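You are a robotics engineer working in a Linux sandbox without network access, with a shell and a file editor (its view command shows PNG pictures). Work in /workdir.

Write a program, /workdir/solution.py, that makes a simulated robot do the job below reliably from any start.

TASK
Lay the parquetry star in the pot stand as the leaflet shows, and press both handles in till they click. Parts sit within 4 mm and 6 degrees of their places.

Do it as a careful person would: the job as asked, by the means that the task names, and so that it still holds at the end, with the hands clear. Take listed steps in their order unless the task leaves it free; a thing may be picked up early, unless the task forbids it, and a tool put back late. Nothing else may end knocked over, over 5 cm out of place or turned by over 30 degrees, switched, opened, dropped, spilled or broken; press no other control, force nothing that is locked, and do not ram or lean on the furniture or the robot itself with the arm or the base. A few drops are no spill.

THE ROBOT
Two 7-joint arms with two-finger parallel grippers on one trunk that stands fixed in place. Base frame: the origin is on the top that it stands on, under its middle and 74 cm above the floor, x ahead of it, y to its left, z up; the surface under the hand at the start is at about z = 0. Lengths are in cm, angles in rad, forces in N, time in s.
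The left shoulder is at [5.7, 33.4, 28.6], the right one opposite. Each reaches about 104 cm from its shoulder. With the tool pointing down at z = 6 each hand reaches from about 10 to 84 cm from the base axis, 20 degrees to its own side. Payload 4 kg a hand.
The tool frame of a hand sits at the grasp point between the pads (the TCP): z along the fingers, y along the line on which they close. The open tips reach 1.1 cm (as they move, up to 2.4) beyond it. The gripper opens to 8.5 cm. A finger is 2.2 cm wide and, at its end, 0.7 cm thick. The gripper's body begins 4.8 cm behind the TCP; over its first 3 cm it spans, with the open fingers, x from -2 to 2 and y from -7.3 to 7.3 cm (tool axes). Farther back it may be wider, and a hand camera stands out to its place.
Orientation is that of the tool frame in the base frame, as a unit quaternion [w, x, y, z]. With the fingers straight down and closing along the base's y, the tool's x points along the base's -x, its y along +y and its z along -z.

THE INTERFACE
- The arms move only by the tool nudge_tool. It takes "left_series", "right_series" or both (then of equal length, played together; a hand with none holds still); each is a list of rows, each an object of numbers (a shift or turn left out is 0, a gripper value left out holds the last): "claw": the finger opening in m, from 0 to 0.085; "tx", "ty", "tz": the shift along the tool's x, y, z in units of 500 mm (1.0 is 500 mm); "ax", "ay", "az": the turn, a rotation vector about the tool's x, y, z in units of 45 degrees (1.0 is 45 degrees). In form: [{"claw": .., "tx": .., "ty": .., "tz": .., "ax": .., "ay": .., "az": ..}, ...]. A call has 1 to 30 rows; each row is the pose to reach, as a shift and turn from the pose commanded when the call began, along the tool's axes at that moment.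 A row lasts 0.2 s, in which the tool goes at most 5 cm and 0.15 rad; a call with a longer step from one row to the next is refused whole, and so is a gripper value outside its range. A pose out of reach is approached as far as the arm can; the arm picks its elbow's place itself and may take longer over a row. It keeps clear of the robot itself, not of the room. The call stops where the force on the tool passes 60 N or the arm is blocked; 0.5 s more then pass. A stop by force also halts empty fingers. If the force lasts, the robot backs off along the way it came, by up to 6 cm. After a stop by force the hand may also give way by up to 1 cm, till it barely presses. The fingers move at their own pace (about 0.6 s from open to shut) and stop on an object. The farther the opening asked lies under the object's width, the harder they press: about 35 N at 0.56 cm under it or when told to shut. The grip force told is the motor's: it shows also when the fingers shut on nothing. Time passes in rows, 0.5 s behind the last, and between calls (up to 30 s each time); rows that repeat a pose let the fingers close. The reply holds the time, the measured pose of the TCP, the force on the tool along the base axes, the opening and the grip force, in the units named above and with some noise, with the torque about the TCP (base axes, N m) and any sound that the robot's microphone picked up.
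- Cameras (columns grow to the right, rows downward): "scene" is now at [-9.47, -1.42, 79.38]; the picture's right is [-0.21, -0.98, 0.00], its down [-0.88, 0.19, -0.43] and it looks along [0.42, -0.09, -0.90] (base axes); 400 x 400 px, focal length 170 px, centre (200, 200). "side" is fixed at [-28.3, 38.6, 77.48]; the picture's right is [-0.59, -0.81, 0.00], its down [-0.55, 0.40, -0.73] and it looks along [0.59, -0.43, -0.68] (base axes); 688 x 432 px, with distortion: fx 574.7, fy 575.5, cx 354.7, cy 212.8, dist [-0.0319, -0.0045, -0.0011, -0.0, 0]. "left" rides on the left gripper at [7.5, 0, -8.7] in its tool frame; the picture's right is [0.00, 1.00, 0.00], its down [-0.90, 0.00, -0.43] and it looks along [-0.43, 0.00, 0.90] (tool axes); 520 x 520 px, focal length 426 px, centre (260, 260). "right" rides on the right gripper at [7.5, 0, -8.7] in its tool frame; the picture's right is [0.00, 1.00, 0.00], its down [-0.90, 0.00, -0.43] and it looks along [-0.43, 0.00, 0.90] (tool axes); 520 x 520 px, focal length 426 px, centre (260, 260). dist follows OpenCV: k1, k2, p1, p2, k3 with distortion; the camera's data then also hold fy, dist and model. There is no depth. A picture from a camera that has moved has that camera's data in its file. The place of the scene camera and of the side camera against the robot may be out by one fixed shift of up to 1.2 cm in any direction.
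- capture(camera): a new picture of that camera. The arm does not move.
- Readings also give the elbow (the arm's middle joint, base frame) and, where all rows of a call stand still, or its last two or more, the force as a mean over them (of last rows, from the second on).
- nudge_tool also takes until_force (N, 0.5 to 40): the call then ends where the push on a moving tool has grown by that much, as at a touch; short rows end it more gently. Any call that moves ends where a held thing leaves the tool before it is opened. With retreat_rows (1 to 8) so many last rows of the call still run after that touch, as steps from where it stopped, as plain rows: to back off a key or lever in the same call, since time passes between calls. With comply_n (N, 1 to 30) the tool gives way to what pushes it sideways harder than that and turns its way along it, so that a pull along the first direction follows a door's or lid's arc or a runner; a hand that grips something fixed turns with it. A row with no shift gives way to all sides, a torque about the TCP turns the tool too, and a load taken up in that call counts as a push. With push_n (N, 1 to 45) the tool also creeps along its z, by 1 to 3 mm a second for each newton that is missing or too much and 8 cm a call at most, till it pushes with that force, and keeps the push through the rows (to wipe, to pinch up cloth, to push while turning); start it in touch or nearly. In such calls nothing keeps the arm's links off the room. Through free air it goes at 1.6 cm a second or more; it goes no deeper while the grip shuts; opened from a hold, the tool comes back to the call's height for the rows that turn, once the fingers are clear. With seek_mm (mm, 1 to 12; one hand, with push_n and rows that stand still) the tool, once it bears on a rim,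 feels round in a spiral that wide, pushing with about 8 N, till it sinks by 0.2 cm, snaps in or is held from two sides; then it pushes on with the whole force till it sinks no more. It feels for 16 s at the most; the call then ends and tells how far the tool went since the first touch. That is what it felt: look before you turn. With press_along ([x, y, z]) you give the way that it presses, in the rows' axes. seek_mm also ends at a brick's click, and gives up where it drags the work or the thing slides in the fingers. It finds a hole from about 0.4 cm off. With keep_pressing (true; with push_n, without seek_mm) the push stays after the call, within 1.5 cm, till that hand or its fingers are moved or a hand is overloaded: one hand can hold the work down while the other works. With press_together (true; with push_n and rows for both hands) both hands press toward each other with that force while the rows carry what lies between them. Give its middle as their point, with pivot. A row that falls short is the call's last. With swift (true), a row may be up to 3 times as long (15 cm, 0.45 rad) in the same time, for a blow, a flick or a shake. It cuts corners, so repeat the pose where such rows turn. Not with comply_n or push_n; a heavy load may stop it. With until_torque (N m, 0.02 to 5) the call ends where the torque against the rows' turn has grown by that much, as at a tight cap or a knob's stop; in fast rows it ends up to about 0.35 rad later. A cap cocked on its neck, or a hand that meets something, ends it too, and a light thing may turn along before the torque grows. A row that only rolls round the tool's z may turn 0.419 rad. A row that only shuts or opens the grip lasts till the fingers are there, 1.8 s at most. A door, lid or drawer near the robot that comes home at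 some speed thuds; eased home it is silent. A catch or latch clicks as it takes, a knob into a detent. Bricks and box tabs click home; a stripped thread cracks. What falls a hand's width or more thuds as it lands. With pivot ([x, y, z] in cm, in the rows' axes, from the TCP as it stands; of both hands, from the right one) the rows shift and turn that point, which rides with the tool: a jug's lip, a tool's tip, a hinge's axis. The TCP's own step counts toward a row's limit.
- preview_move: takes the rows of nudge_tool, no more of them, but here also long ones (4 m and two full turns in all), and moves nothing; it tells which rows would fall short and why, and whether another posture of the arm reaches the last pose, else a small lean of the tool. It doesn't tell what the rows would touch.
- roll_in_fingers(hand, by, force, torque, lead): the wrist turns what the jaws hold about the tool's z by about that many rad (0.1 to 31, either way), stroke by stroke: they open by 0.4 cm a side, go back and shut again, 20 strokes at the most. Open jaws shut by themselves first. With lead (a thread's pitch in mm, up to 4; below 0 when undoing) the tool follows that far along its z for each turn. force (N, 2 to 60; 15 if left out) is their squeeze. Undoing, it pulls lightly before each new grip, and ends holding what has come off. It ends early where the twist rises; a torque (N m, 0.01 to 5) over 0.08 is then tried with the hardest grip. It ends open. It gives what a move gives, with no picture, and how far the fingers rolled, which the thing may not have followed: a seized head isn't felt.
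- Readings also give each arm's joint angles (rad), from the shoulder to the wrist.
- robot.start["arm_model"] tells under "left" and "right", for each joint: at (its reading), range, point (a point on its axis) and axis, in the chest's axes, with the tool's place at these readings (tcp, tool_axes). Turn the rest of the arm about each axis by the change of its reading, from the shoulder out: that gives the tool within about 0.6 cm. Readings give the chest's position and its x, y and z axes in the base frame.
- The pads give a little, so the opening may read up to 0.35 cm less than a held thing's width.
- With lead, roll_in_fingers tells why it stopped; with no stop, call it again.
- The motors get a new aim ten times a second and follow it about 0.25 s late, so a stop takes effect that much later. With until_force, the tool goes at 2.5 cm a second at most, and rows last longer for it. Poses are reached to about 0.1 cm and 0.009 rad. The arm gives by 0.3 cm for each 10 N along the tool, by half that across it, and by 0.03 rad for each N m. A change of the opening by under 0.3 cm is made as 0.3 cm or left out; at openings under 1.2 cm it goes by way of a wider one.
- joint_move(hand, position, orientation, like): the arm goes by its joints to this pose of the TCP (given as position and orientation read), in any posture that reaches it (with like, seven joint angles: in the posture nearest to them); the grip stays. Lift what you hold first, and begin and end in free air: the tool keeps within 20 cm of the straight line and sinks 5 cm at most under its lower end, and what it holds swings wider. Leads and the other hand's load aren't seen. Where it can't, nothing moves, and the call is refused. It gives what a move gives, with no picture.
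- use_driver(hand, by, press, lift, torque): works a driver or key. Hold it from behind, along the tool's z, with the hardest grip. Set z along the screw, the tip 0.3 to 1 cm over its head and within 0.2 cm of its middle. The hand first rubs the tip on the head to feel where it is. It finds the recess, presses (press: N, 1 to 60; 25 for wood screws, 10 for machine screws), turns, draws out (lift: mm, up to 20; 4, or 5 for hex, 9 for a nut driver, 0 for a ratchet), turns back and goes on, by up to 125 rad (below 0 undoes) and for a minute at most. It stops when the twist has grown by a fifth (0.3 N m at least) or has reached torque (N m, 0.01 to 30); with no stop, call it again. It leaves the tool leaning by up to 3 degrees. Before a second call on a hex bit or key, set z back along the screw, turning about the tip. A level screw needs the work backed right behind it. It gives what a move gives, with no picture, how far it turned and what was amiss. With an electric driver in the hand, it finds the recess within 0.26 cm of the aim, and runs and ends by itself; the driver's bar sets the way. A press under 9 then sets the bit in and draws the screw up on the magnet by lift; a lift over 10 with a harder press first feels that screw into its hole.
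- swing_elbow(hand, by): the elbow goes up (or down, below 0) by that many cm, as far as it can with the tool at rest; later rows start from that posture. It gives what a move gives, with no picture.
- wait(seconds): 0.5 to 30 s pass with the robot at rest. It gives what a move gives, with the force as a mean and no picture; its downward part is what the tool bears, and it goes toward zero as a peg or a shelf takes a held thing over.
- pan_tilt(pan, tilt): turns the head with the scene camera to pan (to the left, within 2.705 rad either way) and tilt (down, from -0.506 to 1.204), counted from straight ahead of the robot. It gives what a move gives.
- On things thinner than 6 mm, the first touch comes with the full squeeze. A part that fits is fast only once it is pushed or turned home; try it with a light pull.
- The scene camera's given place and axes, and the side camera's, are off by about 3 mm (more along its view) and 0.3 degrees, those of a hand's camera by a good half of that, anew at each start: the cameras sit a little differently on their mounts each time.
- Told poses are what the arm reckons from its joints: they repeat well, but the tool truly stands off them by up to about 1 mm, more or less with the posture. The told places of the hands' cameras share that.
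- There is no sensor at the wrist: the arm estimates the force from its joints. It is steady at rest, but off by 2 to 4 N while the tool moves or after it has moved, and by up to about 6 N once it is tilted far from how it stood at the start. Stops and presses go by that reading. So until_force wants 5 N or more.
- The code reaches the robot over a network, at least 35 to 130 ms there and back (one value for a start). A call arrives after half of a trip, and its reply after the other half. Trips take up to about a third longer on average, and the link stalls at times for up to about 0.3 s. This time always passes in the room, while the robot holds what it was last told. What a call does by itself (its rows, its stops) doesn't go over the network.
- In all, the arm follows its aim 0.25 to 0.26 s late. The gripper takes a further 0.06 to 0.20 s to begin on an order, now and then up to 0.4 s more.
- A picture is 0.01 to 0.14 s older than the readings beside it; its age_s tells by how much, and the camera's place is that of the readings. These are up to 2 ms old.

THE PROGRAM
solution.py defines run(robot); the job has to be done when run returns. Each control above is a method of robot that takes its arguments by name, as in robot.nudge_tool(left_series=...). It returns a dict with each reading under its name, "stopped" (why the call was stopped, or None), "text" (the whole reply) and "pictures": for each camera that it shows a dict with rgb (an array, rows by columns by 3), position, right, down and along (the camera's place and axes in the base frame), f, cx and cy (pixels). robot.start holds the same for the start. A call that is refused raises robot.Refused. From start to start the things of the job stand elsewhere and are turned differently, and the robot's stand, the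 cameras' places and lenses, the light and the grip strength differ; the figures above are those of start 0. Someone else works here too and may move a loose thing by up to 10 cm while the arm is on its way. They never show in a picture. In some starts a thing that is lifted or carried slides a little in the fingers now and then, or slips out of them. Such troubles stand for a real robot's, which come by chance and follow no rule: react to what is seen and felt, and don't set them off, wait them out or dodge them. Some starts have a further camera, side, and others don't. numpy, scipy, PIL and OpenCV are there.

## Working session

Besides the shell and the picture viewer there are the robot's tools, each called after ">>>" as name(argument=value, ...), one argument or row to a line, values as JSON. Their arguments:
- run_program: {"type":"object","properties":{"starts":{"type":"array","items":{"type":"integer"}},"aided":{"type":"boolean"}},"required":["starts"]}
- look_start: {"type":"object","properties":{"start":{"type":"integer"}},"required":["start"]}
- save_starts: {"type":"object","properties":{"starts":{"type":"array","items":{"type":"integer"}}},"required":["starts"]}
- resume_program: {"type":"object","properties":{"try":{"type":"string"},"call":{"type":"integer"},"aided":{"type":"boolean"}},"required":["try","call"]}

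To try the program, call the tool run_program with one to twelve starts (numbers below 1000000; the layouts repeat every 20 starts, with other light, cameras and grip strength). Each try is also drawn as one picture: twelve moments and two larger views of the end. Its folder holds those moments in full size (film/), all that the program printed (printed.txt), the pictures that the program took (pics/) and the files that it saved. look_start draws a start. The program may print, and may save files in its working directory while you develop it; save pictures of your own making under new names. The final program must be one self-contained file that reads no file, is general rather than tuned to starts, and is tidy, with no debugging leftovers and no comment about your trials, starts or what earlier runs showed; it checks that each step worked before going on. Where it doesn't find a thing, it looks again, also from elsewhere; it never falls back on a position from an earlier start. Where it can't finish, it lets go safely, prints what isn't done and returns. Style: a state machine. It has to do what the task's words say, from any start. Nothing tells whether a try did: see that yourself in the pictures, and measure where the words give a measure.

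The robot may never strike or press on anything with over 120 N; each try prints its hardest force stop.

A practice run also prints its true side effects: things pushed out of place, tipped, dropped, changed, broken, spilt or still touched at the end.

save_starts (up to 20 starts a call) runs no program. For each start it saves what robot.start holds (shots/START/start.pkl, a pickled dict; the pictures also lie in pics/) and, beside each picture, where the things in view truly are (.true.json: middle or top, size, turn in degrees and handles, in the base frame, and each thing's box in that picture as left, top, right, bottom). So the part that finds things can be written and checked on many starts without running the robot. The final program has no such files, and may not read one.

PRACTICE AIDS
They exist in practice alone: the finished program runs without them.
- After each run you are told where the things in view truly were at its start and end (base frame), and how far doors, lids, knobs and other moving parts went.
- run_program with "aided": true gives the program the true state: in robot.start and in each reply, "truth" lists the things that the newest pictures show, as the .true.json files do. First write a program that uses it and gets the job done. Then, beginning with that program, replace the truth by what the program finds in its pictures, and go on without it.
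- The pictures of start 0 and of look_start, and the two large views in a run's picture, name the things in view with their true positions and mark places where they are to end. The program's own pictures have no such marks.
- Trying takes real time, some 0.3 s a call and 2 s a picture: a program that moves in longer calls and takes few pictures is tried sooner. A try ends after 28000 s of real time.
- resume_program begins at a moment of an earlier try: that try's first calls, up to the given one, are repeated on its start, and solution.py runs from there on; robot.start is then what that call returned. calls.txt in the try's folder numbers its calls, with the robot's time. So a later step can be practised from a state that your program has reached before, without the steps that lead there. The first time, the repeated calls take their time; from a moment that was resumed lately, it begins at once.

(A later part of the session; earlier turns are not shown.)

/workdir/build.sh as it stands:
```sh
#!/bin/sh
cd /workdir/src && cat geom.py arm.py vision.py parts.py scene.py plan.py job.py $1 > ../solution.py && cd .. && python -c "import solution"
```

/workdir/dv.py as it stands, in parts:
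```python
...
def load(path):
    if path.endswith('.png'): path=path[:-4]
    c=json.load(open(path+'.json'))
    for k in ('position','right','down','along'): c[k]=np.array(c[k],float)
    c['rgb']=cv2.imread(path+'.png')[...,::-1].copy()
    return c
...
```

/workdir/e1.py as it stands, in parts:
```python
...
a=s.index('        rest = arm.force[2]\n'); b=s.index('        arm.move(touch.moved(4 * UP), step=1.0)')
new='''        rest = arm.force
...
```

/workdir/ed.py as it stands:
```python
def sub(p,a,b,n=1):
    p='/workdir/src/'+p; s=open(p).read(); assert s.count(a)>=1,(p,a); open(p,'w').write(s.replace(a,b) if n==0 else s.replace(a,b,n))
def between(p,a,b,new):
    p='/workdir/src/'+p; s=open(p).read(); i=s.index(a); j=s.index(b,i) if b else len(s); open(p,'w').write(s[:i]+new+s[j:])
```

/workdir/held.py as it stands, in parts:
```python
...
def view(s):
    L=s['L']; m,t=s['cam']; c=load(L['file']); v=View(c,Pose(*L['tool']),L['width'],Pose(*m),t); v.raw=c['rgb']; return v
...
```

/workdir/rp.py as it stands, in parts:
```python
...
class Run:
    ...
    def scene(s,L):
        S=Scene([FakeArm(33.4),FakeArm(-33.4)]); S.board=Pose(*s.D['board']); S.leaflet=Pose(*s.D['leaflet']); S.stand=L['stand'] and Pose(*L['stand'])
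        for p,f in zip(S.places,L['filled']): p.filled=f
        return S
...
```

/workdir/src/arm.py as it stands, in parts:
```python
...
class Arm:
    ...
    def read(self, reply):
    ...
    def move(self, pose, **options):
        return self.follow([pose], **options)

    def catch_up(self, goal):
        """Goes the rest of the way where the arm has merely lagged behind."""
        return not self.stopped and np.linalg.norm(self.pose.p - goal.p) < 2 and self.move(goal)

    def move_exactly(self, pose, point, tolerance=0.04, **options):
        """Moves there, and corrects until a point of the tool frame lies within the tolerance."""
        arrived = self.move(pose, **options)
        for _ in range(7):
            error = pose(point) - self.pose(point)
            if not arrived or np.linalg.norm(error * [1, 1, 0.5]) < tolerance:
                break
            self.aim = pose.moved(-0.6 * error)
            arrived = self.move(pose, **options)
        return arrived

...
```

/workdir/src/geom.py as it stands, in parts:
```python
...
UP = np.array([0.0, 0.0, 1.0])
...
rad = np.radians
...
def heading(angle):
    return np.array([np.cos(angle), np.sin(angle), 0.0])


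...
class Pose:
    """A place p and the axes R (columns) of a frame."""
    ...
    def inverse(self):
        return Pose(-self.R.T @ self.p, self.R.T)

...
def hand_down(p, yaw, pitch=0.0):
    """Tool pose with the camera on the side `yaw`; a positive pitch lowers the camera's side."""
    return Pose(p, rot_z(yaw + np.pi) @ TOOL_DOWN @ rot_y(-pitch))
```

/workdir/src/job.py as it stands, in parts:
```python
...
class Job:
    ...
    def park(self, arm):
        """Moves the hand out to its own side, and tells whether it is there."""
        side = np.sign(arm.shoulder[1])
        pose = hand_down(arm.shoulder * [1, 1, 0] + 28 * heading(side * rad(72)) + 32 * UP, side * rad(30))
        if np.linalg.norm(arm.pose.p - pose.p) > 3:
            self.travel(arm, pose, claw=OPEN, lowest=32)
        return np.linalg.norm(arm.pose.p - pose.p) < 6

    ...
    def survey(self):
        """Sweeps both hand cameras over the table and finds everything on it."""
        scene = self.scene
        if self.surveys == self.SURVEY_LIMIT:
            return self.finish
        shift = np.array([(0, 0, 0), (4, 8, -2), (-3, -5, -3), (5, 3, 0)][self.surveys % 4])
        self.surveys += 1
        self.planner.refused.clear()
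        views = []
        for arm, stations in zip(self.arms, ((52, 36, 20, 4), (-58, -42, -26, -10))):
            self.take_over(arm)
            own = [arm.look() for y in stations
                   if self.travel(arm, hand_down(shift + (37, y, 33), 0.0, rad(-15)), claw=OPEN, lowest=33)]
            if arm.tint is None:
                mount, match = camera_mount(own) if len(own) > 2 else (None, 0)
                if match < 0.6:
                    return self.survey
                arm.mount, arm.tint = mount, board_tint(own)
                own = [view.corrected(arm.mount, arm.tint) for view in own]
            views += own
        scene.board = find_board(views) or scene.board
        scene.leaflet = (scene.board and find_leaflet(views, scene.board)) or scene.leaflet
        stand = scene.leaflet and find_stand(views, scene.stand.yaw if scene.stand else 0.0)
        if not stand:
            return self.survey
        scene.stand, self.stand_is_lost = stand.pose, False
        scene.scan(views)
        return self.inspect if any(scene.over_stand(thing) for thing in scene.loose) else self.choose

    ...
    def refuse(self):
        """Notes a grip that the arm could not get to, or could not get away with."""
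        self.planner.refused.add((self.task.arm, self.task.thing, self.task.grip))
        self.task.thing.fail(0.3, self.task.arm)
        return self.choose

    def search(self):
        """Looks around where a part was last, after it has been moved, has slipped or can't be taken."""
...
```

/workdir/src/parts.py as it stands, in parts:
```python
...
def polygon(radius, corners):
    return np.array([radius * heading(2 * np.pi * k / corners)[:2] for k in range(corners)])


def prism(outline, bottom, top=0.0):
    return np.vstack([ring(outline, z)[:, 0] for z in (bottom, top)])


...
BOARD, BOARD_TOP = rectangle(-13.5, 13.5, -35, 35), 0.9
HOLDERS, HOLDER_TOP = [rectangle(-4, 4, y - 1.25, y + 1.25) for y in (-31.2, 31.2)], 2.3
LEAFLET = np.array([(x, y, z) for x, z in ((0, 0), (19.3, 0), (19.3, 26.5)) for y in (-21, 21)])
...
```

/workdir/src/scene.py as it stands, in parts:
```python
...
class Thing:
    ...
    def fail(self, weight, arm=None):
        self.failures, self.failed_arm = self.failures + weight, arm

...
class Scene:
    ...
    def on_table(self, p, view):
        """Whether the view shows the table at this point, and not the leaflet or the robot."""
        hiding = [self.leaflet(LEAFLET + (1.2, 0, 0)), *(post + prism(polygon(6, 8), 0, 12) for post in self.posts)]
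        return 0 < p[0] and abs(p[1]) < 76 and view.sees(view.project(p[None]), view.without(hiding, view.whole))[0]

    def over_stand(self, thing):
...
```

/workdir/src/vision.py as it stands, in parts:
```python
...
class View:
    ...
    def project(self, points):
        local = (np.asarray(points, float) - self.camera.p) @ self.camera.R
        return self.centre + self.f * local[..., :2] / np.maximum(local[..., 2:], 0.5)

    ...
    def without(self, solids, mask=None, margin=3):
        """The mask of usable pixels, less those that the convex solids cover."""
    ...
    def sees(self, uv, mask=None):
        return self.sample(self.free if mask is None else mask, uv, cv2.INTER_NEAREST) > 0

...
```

```bash
cd /workdir && ls runs/044_start726 && python - <<'E'
from rp import *
import re,collections
B=collections.defaultdict(list)
for d in sorted(glob.glob('runs/*/looks.pkl')):
    n=int(re.search(r'start(\d+)',d).group(1))%20
    D=pickle.load(open(d,'rb'))
    if D.get('board'): B[n].append((D['board'][0],np.degrees(Pose(*D['board']).yaw)))
for n in sorted(B): print(n,B[n][-1][0],round(B[n][-1][1],1))
import json
for n in range(20):
    fs=glob.glob(f'shots/{n}/pics/*.true.json')
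    P=[]
    for f in fs:
        d=json.load(open(f))
        for t in (d['things'] if isinstance(d,dict) else d):
            if 'diamond' in t['name'] or 'handle' in t['name']: P.append(t['centre'])
    P=np.unique(np.array(P),axis=0)
    if n in B:
        Q=P-B[n][-1][0]; print(n,len(P),Q.min(0)[:2],Q.max(0)[:2])
E
```

```text
calls.txt
film
film.png
log.txt
looks.pkl
pics
printed.txt
solution.py
0 [31.87 -5.03  0.9 ] -0.0
1 [31.96 -4.91  0.9 ] 0.0
2 [26.81 -5.05  0.9 ] -0.0
3 [32.03 -5.07  0.9 ] 0.1
4 [ 31.77 -10.05   0.9 ] -0.1
5 [31.92 -0.04  0.9 ] -0.0
6 [ 27.07 -15.04   0.9 ] 0.0
7 [ 32.07 -10.05   0.9 ] 0.0
8 [31.98 -4.8   0.9 ] -0.1
9 [31.92  5.05  0.9 ] 0.0
10 [31.96 -9.99  0.9 ] 0.2
11 [31.96 -4.98  0.9 ] -0.0
12 [27.07 -5.    0.9 ] -0.0
13 [31.92 -9.99  0.9 ] -0.0
14 [31.97 -9.85  0.9 ] -0.0
15 [ 32.04 -10.03   0.9 ] 0.1
16 [31.93  0.07  0.9 ] -0.1
17 [32.05 -0.    0.9 ] 0.1
18 [27.   -9.86  0.9 ] -0.1
19 [32.01  0.01  0.9 ] -0.0
0 14 [ -8.67 -42.77] [12.63 36.83]
1 14 [-13.36 -37.19] [14.44 40.11]
2 14 [-10.81 -36.15] [19.29 37.75]
3 14 [ -8.83 -40.13] [ 9.47 34.27]
4 14 [ -8.57 -37.45] [14.03 39.55]
5 14 [ -8.72 -36.36] [18.58 39.34]
6 14 [ -8.87 -37.66] [17.93 42.64]
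7 14 [ -8.87 -34.45] [14.03 40.55]
8 14 [-11.18 -36.5 ] [14.42 43.3 ]
9 14 [-13.02 -34.75] [12.38 36.45]
10 14 [-13.96 -35.21] [ 8.84 36.59]
11 14 [-13.06 -30.92] [12.34 35.48]
12 14 [ -8.87 -31.8 ] [14.53 31.8 ]
13 14 [-12.62 -36.31] [ 9.88 38.09]
14 14 [ -8.87 -36.25] [14.03 36.95]
15 14 [ -8.84 -35.47] [11.66 35.23]
16 14 [-14.03 -44.17] [12.67 38.43]
17 14 [-14.15 -36.3 ] [10.95 38.2 ]
18 14 [-11.1  -31.84] [11.7  37.46]
19 14 [ -8.81 -40.71] [17.59 37.69]
```

```bash
cd /workdir && python - <<'E'
from PIL import Image
import glob
ims=[]
for n in (6,13,9,0):
    for c in ('scene','side'):
        f=glob.glob(f'shots/{n}/pics/*{c}.png')
        im=Image.open(f[0]).convert('RGB') if f else Image.new('RGB',(400,400))
        ims.append(im.resize((int(im.width*400/im.height),400)))
W=400+637
o=Image.new('RGB',(2*W,800))
for k in range(4):
    o.paste(ims[2*k],((k%2)*W,(k//2)*400)); o.paste(ims[2*k+1],((k%2)*W+400,(k//2)*400))
o.save('v/a.png')
E
```

```text
(no output)
```

View /workdir/v/a.png

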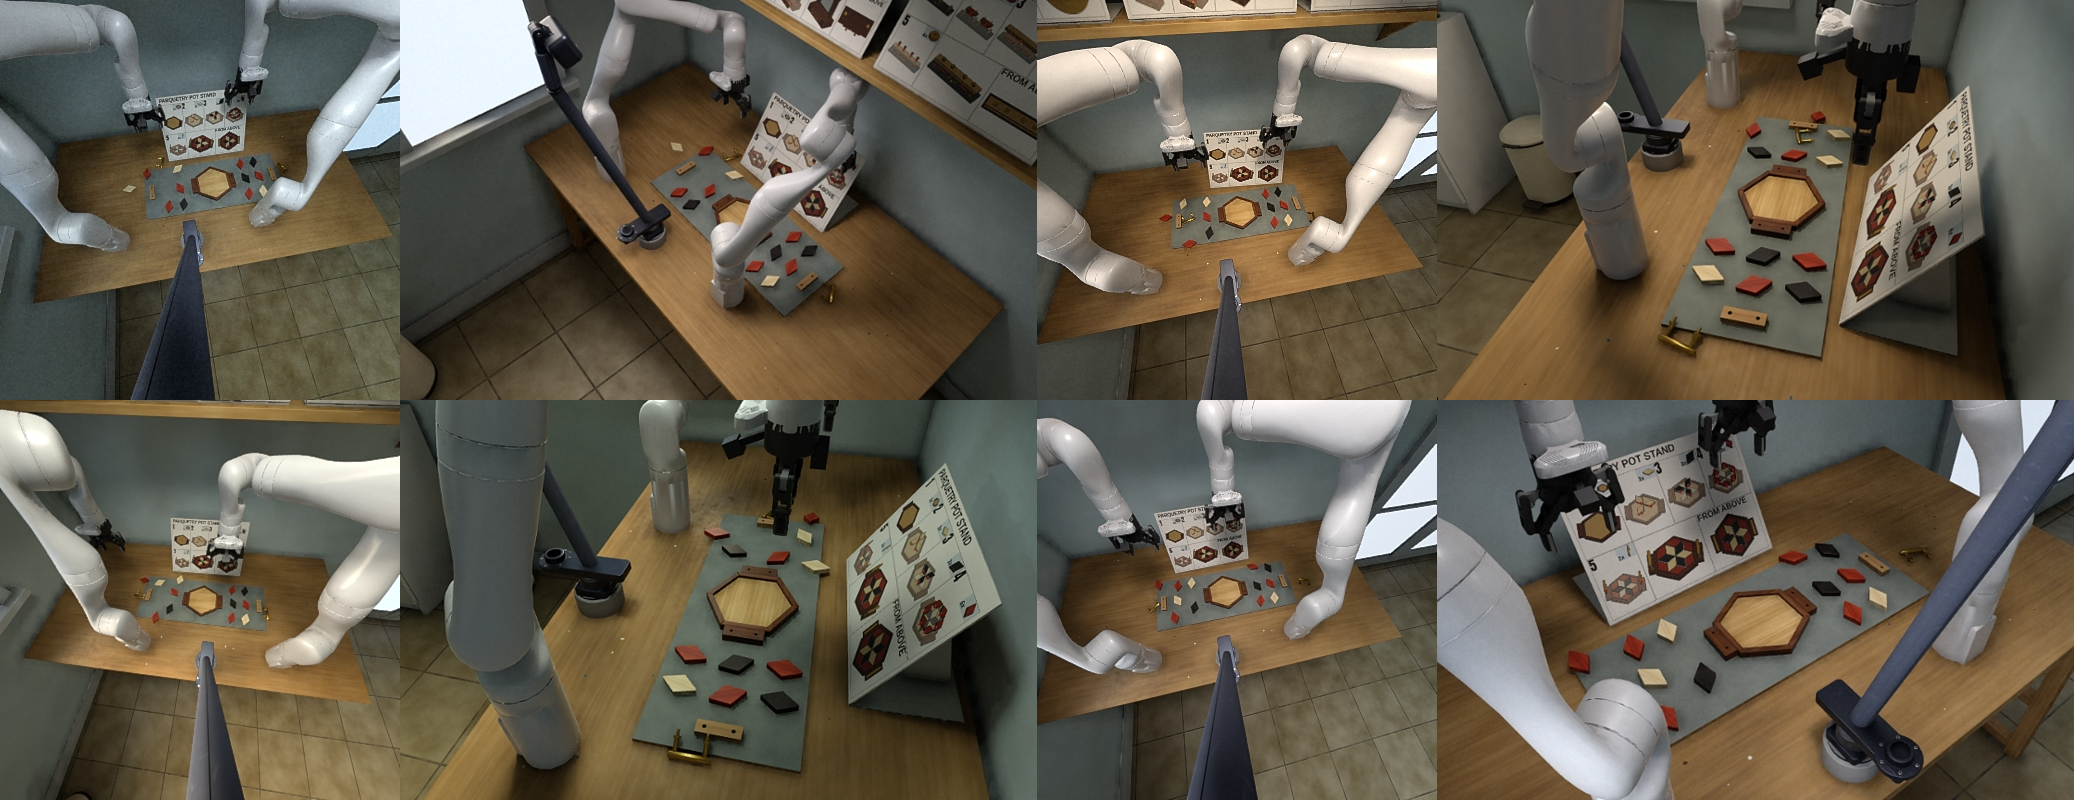

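```bash
cd /workdir && python - <<'E'
from ed import *
sub('scene.py','''        """Whether the view shows the table at this point, and not the leaflet or the robot."""
        hiding = [self.leaflet(LEAFLET + (1.2, 0, 0)), *(post + prism(polygon(6, 8), 0, 12) for post in self.posts)]
        return 0 < p[0] and abs(p[1]) < 76 and view.sees(view.project(p[None]), view.without(hiding, view.whole))[0]
''','''        """Whether the point is on or about the board, and the view shows neither the leaflet nor the robot there."""
        hiding = [self.leaflet(LEAFLET + (1.2, 0, 0)), *(post + prism(polygon(6, 8), 0, 12) for post in self.posts)]
        return (p[0] > 0 and np.all(np.abs(self.board.inverse()(p)[:2]) < WORK_AREA)
                and view.sees(view.project(p[None]), view.without(hiding, view.whole))[0])
''')
sub('parts.py','''HOLDERS, HOLDER_TOP =''','''WORK_AREA = (31, 58)
HOLDERS, HOLDER_TOP =''')
sub('job.py','''        """Moves the hand out to its own side, and tells whether it is there."""
        side = np.sign(arm.shoulder[1])
        pose = hand_down(arm.shoulder * [1, 1, 0] + 28 * heading(side * rad(72)) + 32 * UP, side * rad(30))
''','''        """Moves the hand out to its own side, short of the wall on the left, and tells whether it is there."""
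        side, board = np.sign(arm.shoulder[1]), self.scene.board
        x, y, _ = arm.shoulder + 28 * heading(side * rad(72))
        pose = hand_down((x, min(y, board.p[1] + 70 if board else 54), 32), side * rad(30))
''')
sub('job.py','''[(0, 0, 0), (4, 8, -2), (-3, -5, -3), (5, 3, 0)]''','''[(0, 0, 0), (4, -7, -2), (-3, 2, -3), (5, -3, 0)]''')
sub('job.py','''        self.task.thing.fail(0.3, self.task.arm)
        return self.choose

    def search''','''        self.task.thing.fail(3.0 if self.task.arm.stopped else 0.3, self.task.arm)
        return self.choose

    def search''')
sub('arm.py','''    def catch_up(self, goal):
        """Goes the rest of the way where the arm has merely lagged behind."""
        return not self.stopped and np.linalg.norm(self.pose.p - goal.p) < 2 and self.move(goal)
''','''    def catch_up(self, goal, **options):
        """Goes the rest of the way where the arm has merely lagged behind."""
        return not self.stopped and np.linalg.norm(self.pose.p - goal.p) < 2 and self.move(goal, **options)
''')
E
for s in 700 702 709; do echo == $s; grep -n -B3 -A1 "lost>" runs/044_start$s/log.txt | cut -c1-200 | grep -v "^--" | grep -v approach; done
```

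```text
== 700
5-  44   100s pick>carry  cpu 0.0
6-  49   102s carry>lost  cpu 0.0
7-    [51] nudge_tool stopped=stopped in row 10 (right hand): the held thing left the tool; the commanded pose is now the measured one heard=None F=[2.2, 0.9, -0.3] [0.3, 0.9, -0.7]
8:  51   103s lost>search  cpu 0.0
9-  52   120s search>inspect cream [35.6  -3.65  3.26]  cpu 4.1
22- 121   204s pick>carry  cpu 0.0
23- 126   208s carry>lost  cpu 0.0
24-    [128] nudge_tool stopped=stopped in row 12 (right hand): the held thing left the tool; the commanded pose is now the measured one heard=None F=[2.0, 1.0, -0.4] [-0.9, 1.5, -0.5]
25: 128   208s lost>search  cpu 0.0
26- 129   222s search>inspect cream [22.78  1.45  2.86]  cpu 4.3
46- 242   406s lay>withdraw  hold [-0.02  0.   -0.07] [0.18 0.52 0.02] stand [31.96 -5.01  2.61] -0.2 cpu 0.1
47-    [245] nudge_tool stopped=stopped in row 2 (right hand): the held thing left the tool; the commanded pose is now the measured one heard=None F=[-0.2, -0.1, 0.8] [-1.5, -0.2, -2.1]
48- 245   407s withdraw>lost  cpu 0.0
49: 246   408s lost>search  cpu 0.0
50- 247   424s search>inspect cream [29.1  -2.59  3.25]  cpu 5.4
70- 338   548s pick>carry  cpu 0.0
71- 343   551s carry>lost  cpu 0.0
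72-    [345] nudge_tool stopped=stopped in row 14 (right hand): the held thing left the tool; the commanded pose is now the measured one heard=None F=[-0.2, -0.5, 0.9] [-0.3, -1.0, -3.2]
73: 345   552s lost>search  cpu 0.0
74- 346   567s search>inspect black [35.49 -6.88  3.23]  cpu 4.1
117- 527   799s pick>carry  cpu 0.0
118- 534   801s carry>lost  cpu 0.0
119-    [536] nudge_tool stopped=stopped in row 9 (right hand): the held thing left the tool; the commanded pose is now the measured one heard=None F=[-0.4, -0.7, 1.6] [0.7, 1.2, -2.6]
120: 536   802s lost>search  cpu 0.0
121- 537   816s search>inspect red [24.96 11.02  2.21]  cpu 3.8
138- 604   917s pick>carry  cpu 0.0
139- 610   923s carry>lost  cpu 0.1
140-    [612] nudge_tool stopped=stopped in row 24 (left hand): the held thing left the tool; the commanded pose is now the measured one heard=None F=[1.7, -0.7, 1.2] [1.5, 1.3, -2.0]
141: 612   924s lost>search  cpu 0.0
142- 613   937s search>inspect red [ 28.88 -10.41   3.26]  cpu 4.6
== 702
69- 324   487s pick>carry  cpu 0.0
70- 329   493s carry>lost  cpu 0.0
71-    [332] nudge_tool stopped=stopped in row 16 (left hand): the held thing left the tool; the commanded pose is now the measured one heard=None F=[1.6, 0.0, -0.7] [2.3, 1.5, -0.1]
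72: 332   494s lost>search  cpu 0.0
73- 333   512s search>inspect red [ 24.22 -10.65   4.04]  cpu 5.1
146- 684  1035s carry>lost  cpu 0.1
147-    way n=13 z 11.1
148-    [687] nudge_tool stopped=stopped in row 21 (left hand): the held thing left the tool; the commanded pose is now the measured one heard=None F=[1.3, 2.1, -1.0] [1.7, 1.6, -0.3]
149: 687  1036s lost>search  cpu 0.0
150- 688  1054s search>inspect red [25.3   8.09  3.05]  cpu 4.4
188- 901  1359s pick>carry  cpu 0.0
189- 907  1360s carry>lost  cpu 0.1
190-    [909] nudge_tool stopped=stopped in row 5 (right hand): the held thing left the tool; the commanded pose is now the measured one heard=None F=[1.0, 2.0, -1.4] [-1.4, -0.7, 0.2]
191: 909  1361s lost>search  cpu 0.0
192- 910  1375s search>choose handle [ 28.1  -48.56   0.55]  cpu 9.8
210- 990  1505s pick>put_aside  cpu 0.0
211- 998  1508s put_aside>lost  cpu 0.0
212-    [1001] nudge_tool stopped=stopped in row 1 (left hand): the held thing left the tool; the commanded pose is now the measured one heard=None F=[0.3, 0.2, -4.0] [1.2, 0.8, 0.4]
213:1001  1509s lost>search  cpu 0.0
214-1002  1528s search>choose handle [34.8  27.78  1.49]  cpu 10.1
== 709
14-  79   153s pick>carry  cpu 0.0
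15-  85   153s carry>lost  cpu 0.0
16-    [87] nudge_tool stopped=stopped in row 1 (left hand): the held thing left the tool; the commanded pose is now the measured one heard=None F=[-1.2, 0.3, 0.5] [0.5, 1.5, 0.4]
17:  87   154s lost>search  cpu 0.0
18-  88   168s search>choose cream [ 22.58 -19.32   2.23]  cpu 4.6
30- 138   229s pick>carry  cpu 0.0
31- 143   233s carry>lost  cpu 0.0
32-    [145] nudge_tool stopped=stopped in row 15 (left hand): the held thing left the tool; the commanded pose is now the measured one heard=None F=[-2.5, -1.9, 1.5] [0.5, 1.7, 0.5]
33: 145   234s lost>search  cpu 0.0
34- 146   247s search>inspect cream [22.82 10.75  3.12]  cpu 2.7
62- 283   446s pick>carry  cpu 0.0
63- 290   449s carry>lost  cpu 0.0
64-    [292] nudge_tool stopped=stopped in row 13 (right hand): the held thing left the tool; the commanded pose is now the measured one heard=None F=[-1.4, -3.1, 0.4] [0.7, 0.5, 0.1]
65: 292   450s lost>search  cpu 0.0
66- 293   464s search>inspect black [35.22  2.77  3.22]  cpu 3.7
148- 642   975s pick>carry  cpu 0.0
149- 647   977s carry>lost  cpu 0.1
150-    [649] nudge_tool stopped=stopped in row 9 (right hand): the held thing left the tool; the commanded pose is now the measured one heard=None F=[0.5, -1.6, 1.4] [-1.0, 0.6, -1.3]
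151: 649   978s lost>search  cpu 0.0
152- 650   992s search>choose handle [ 31.33 -33.36   0.56]  cpu 8.0
165- 713  1093s pick>put_aside  cpu 0.0
166- 721  1097s put_aside>lost  cpu 0.1
167-    [723] nudge_tool stopped=stopped in row 15 (left hand): the held thing left the tool; the commanded pose is now the measured one heard=None F=[0.2, -0.8, 0.0] [0.0, 0.9, -0.9]
168: 723  1098s lost>search  cpu 0.0
169- 724  1112s search>choose handle [34.82 44.45  0.58]  cpu 9.8
```

```bash
cd /workdir && python - <<'E'
from ed import *
sub('arm.py','''        arrived = self.move(pose, **options)
        for _ in range(7):''','''        arrived = self.move(pose, **options) or self.catch_up(pose, **options)
        for _ in range(7):''')
E
./build.sh dbg.py && python -c "import ast;ast.parse(open('solution.py').read())"
```

```text
(no output)
```

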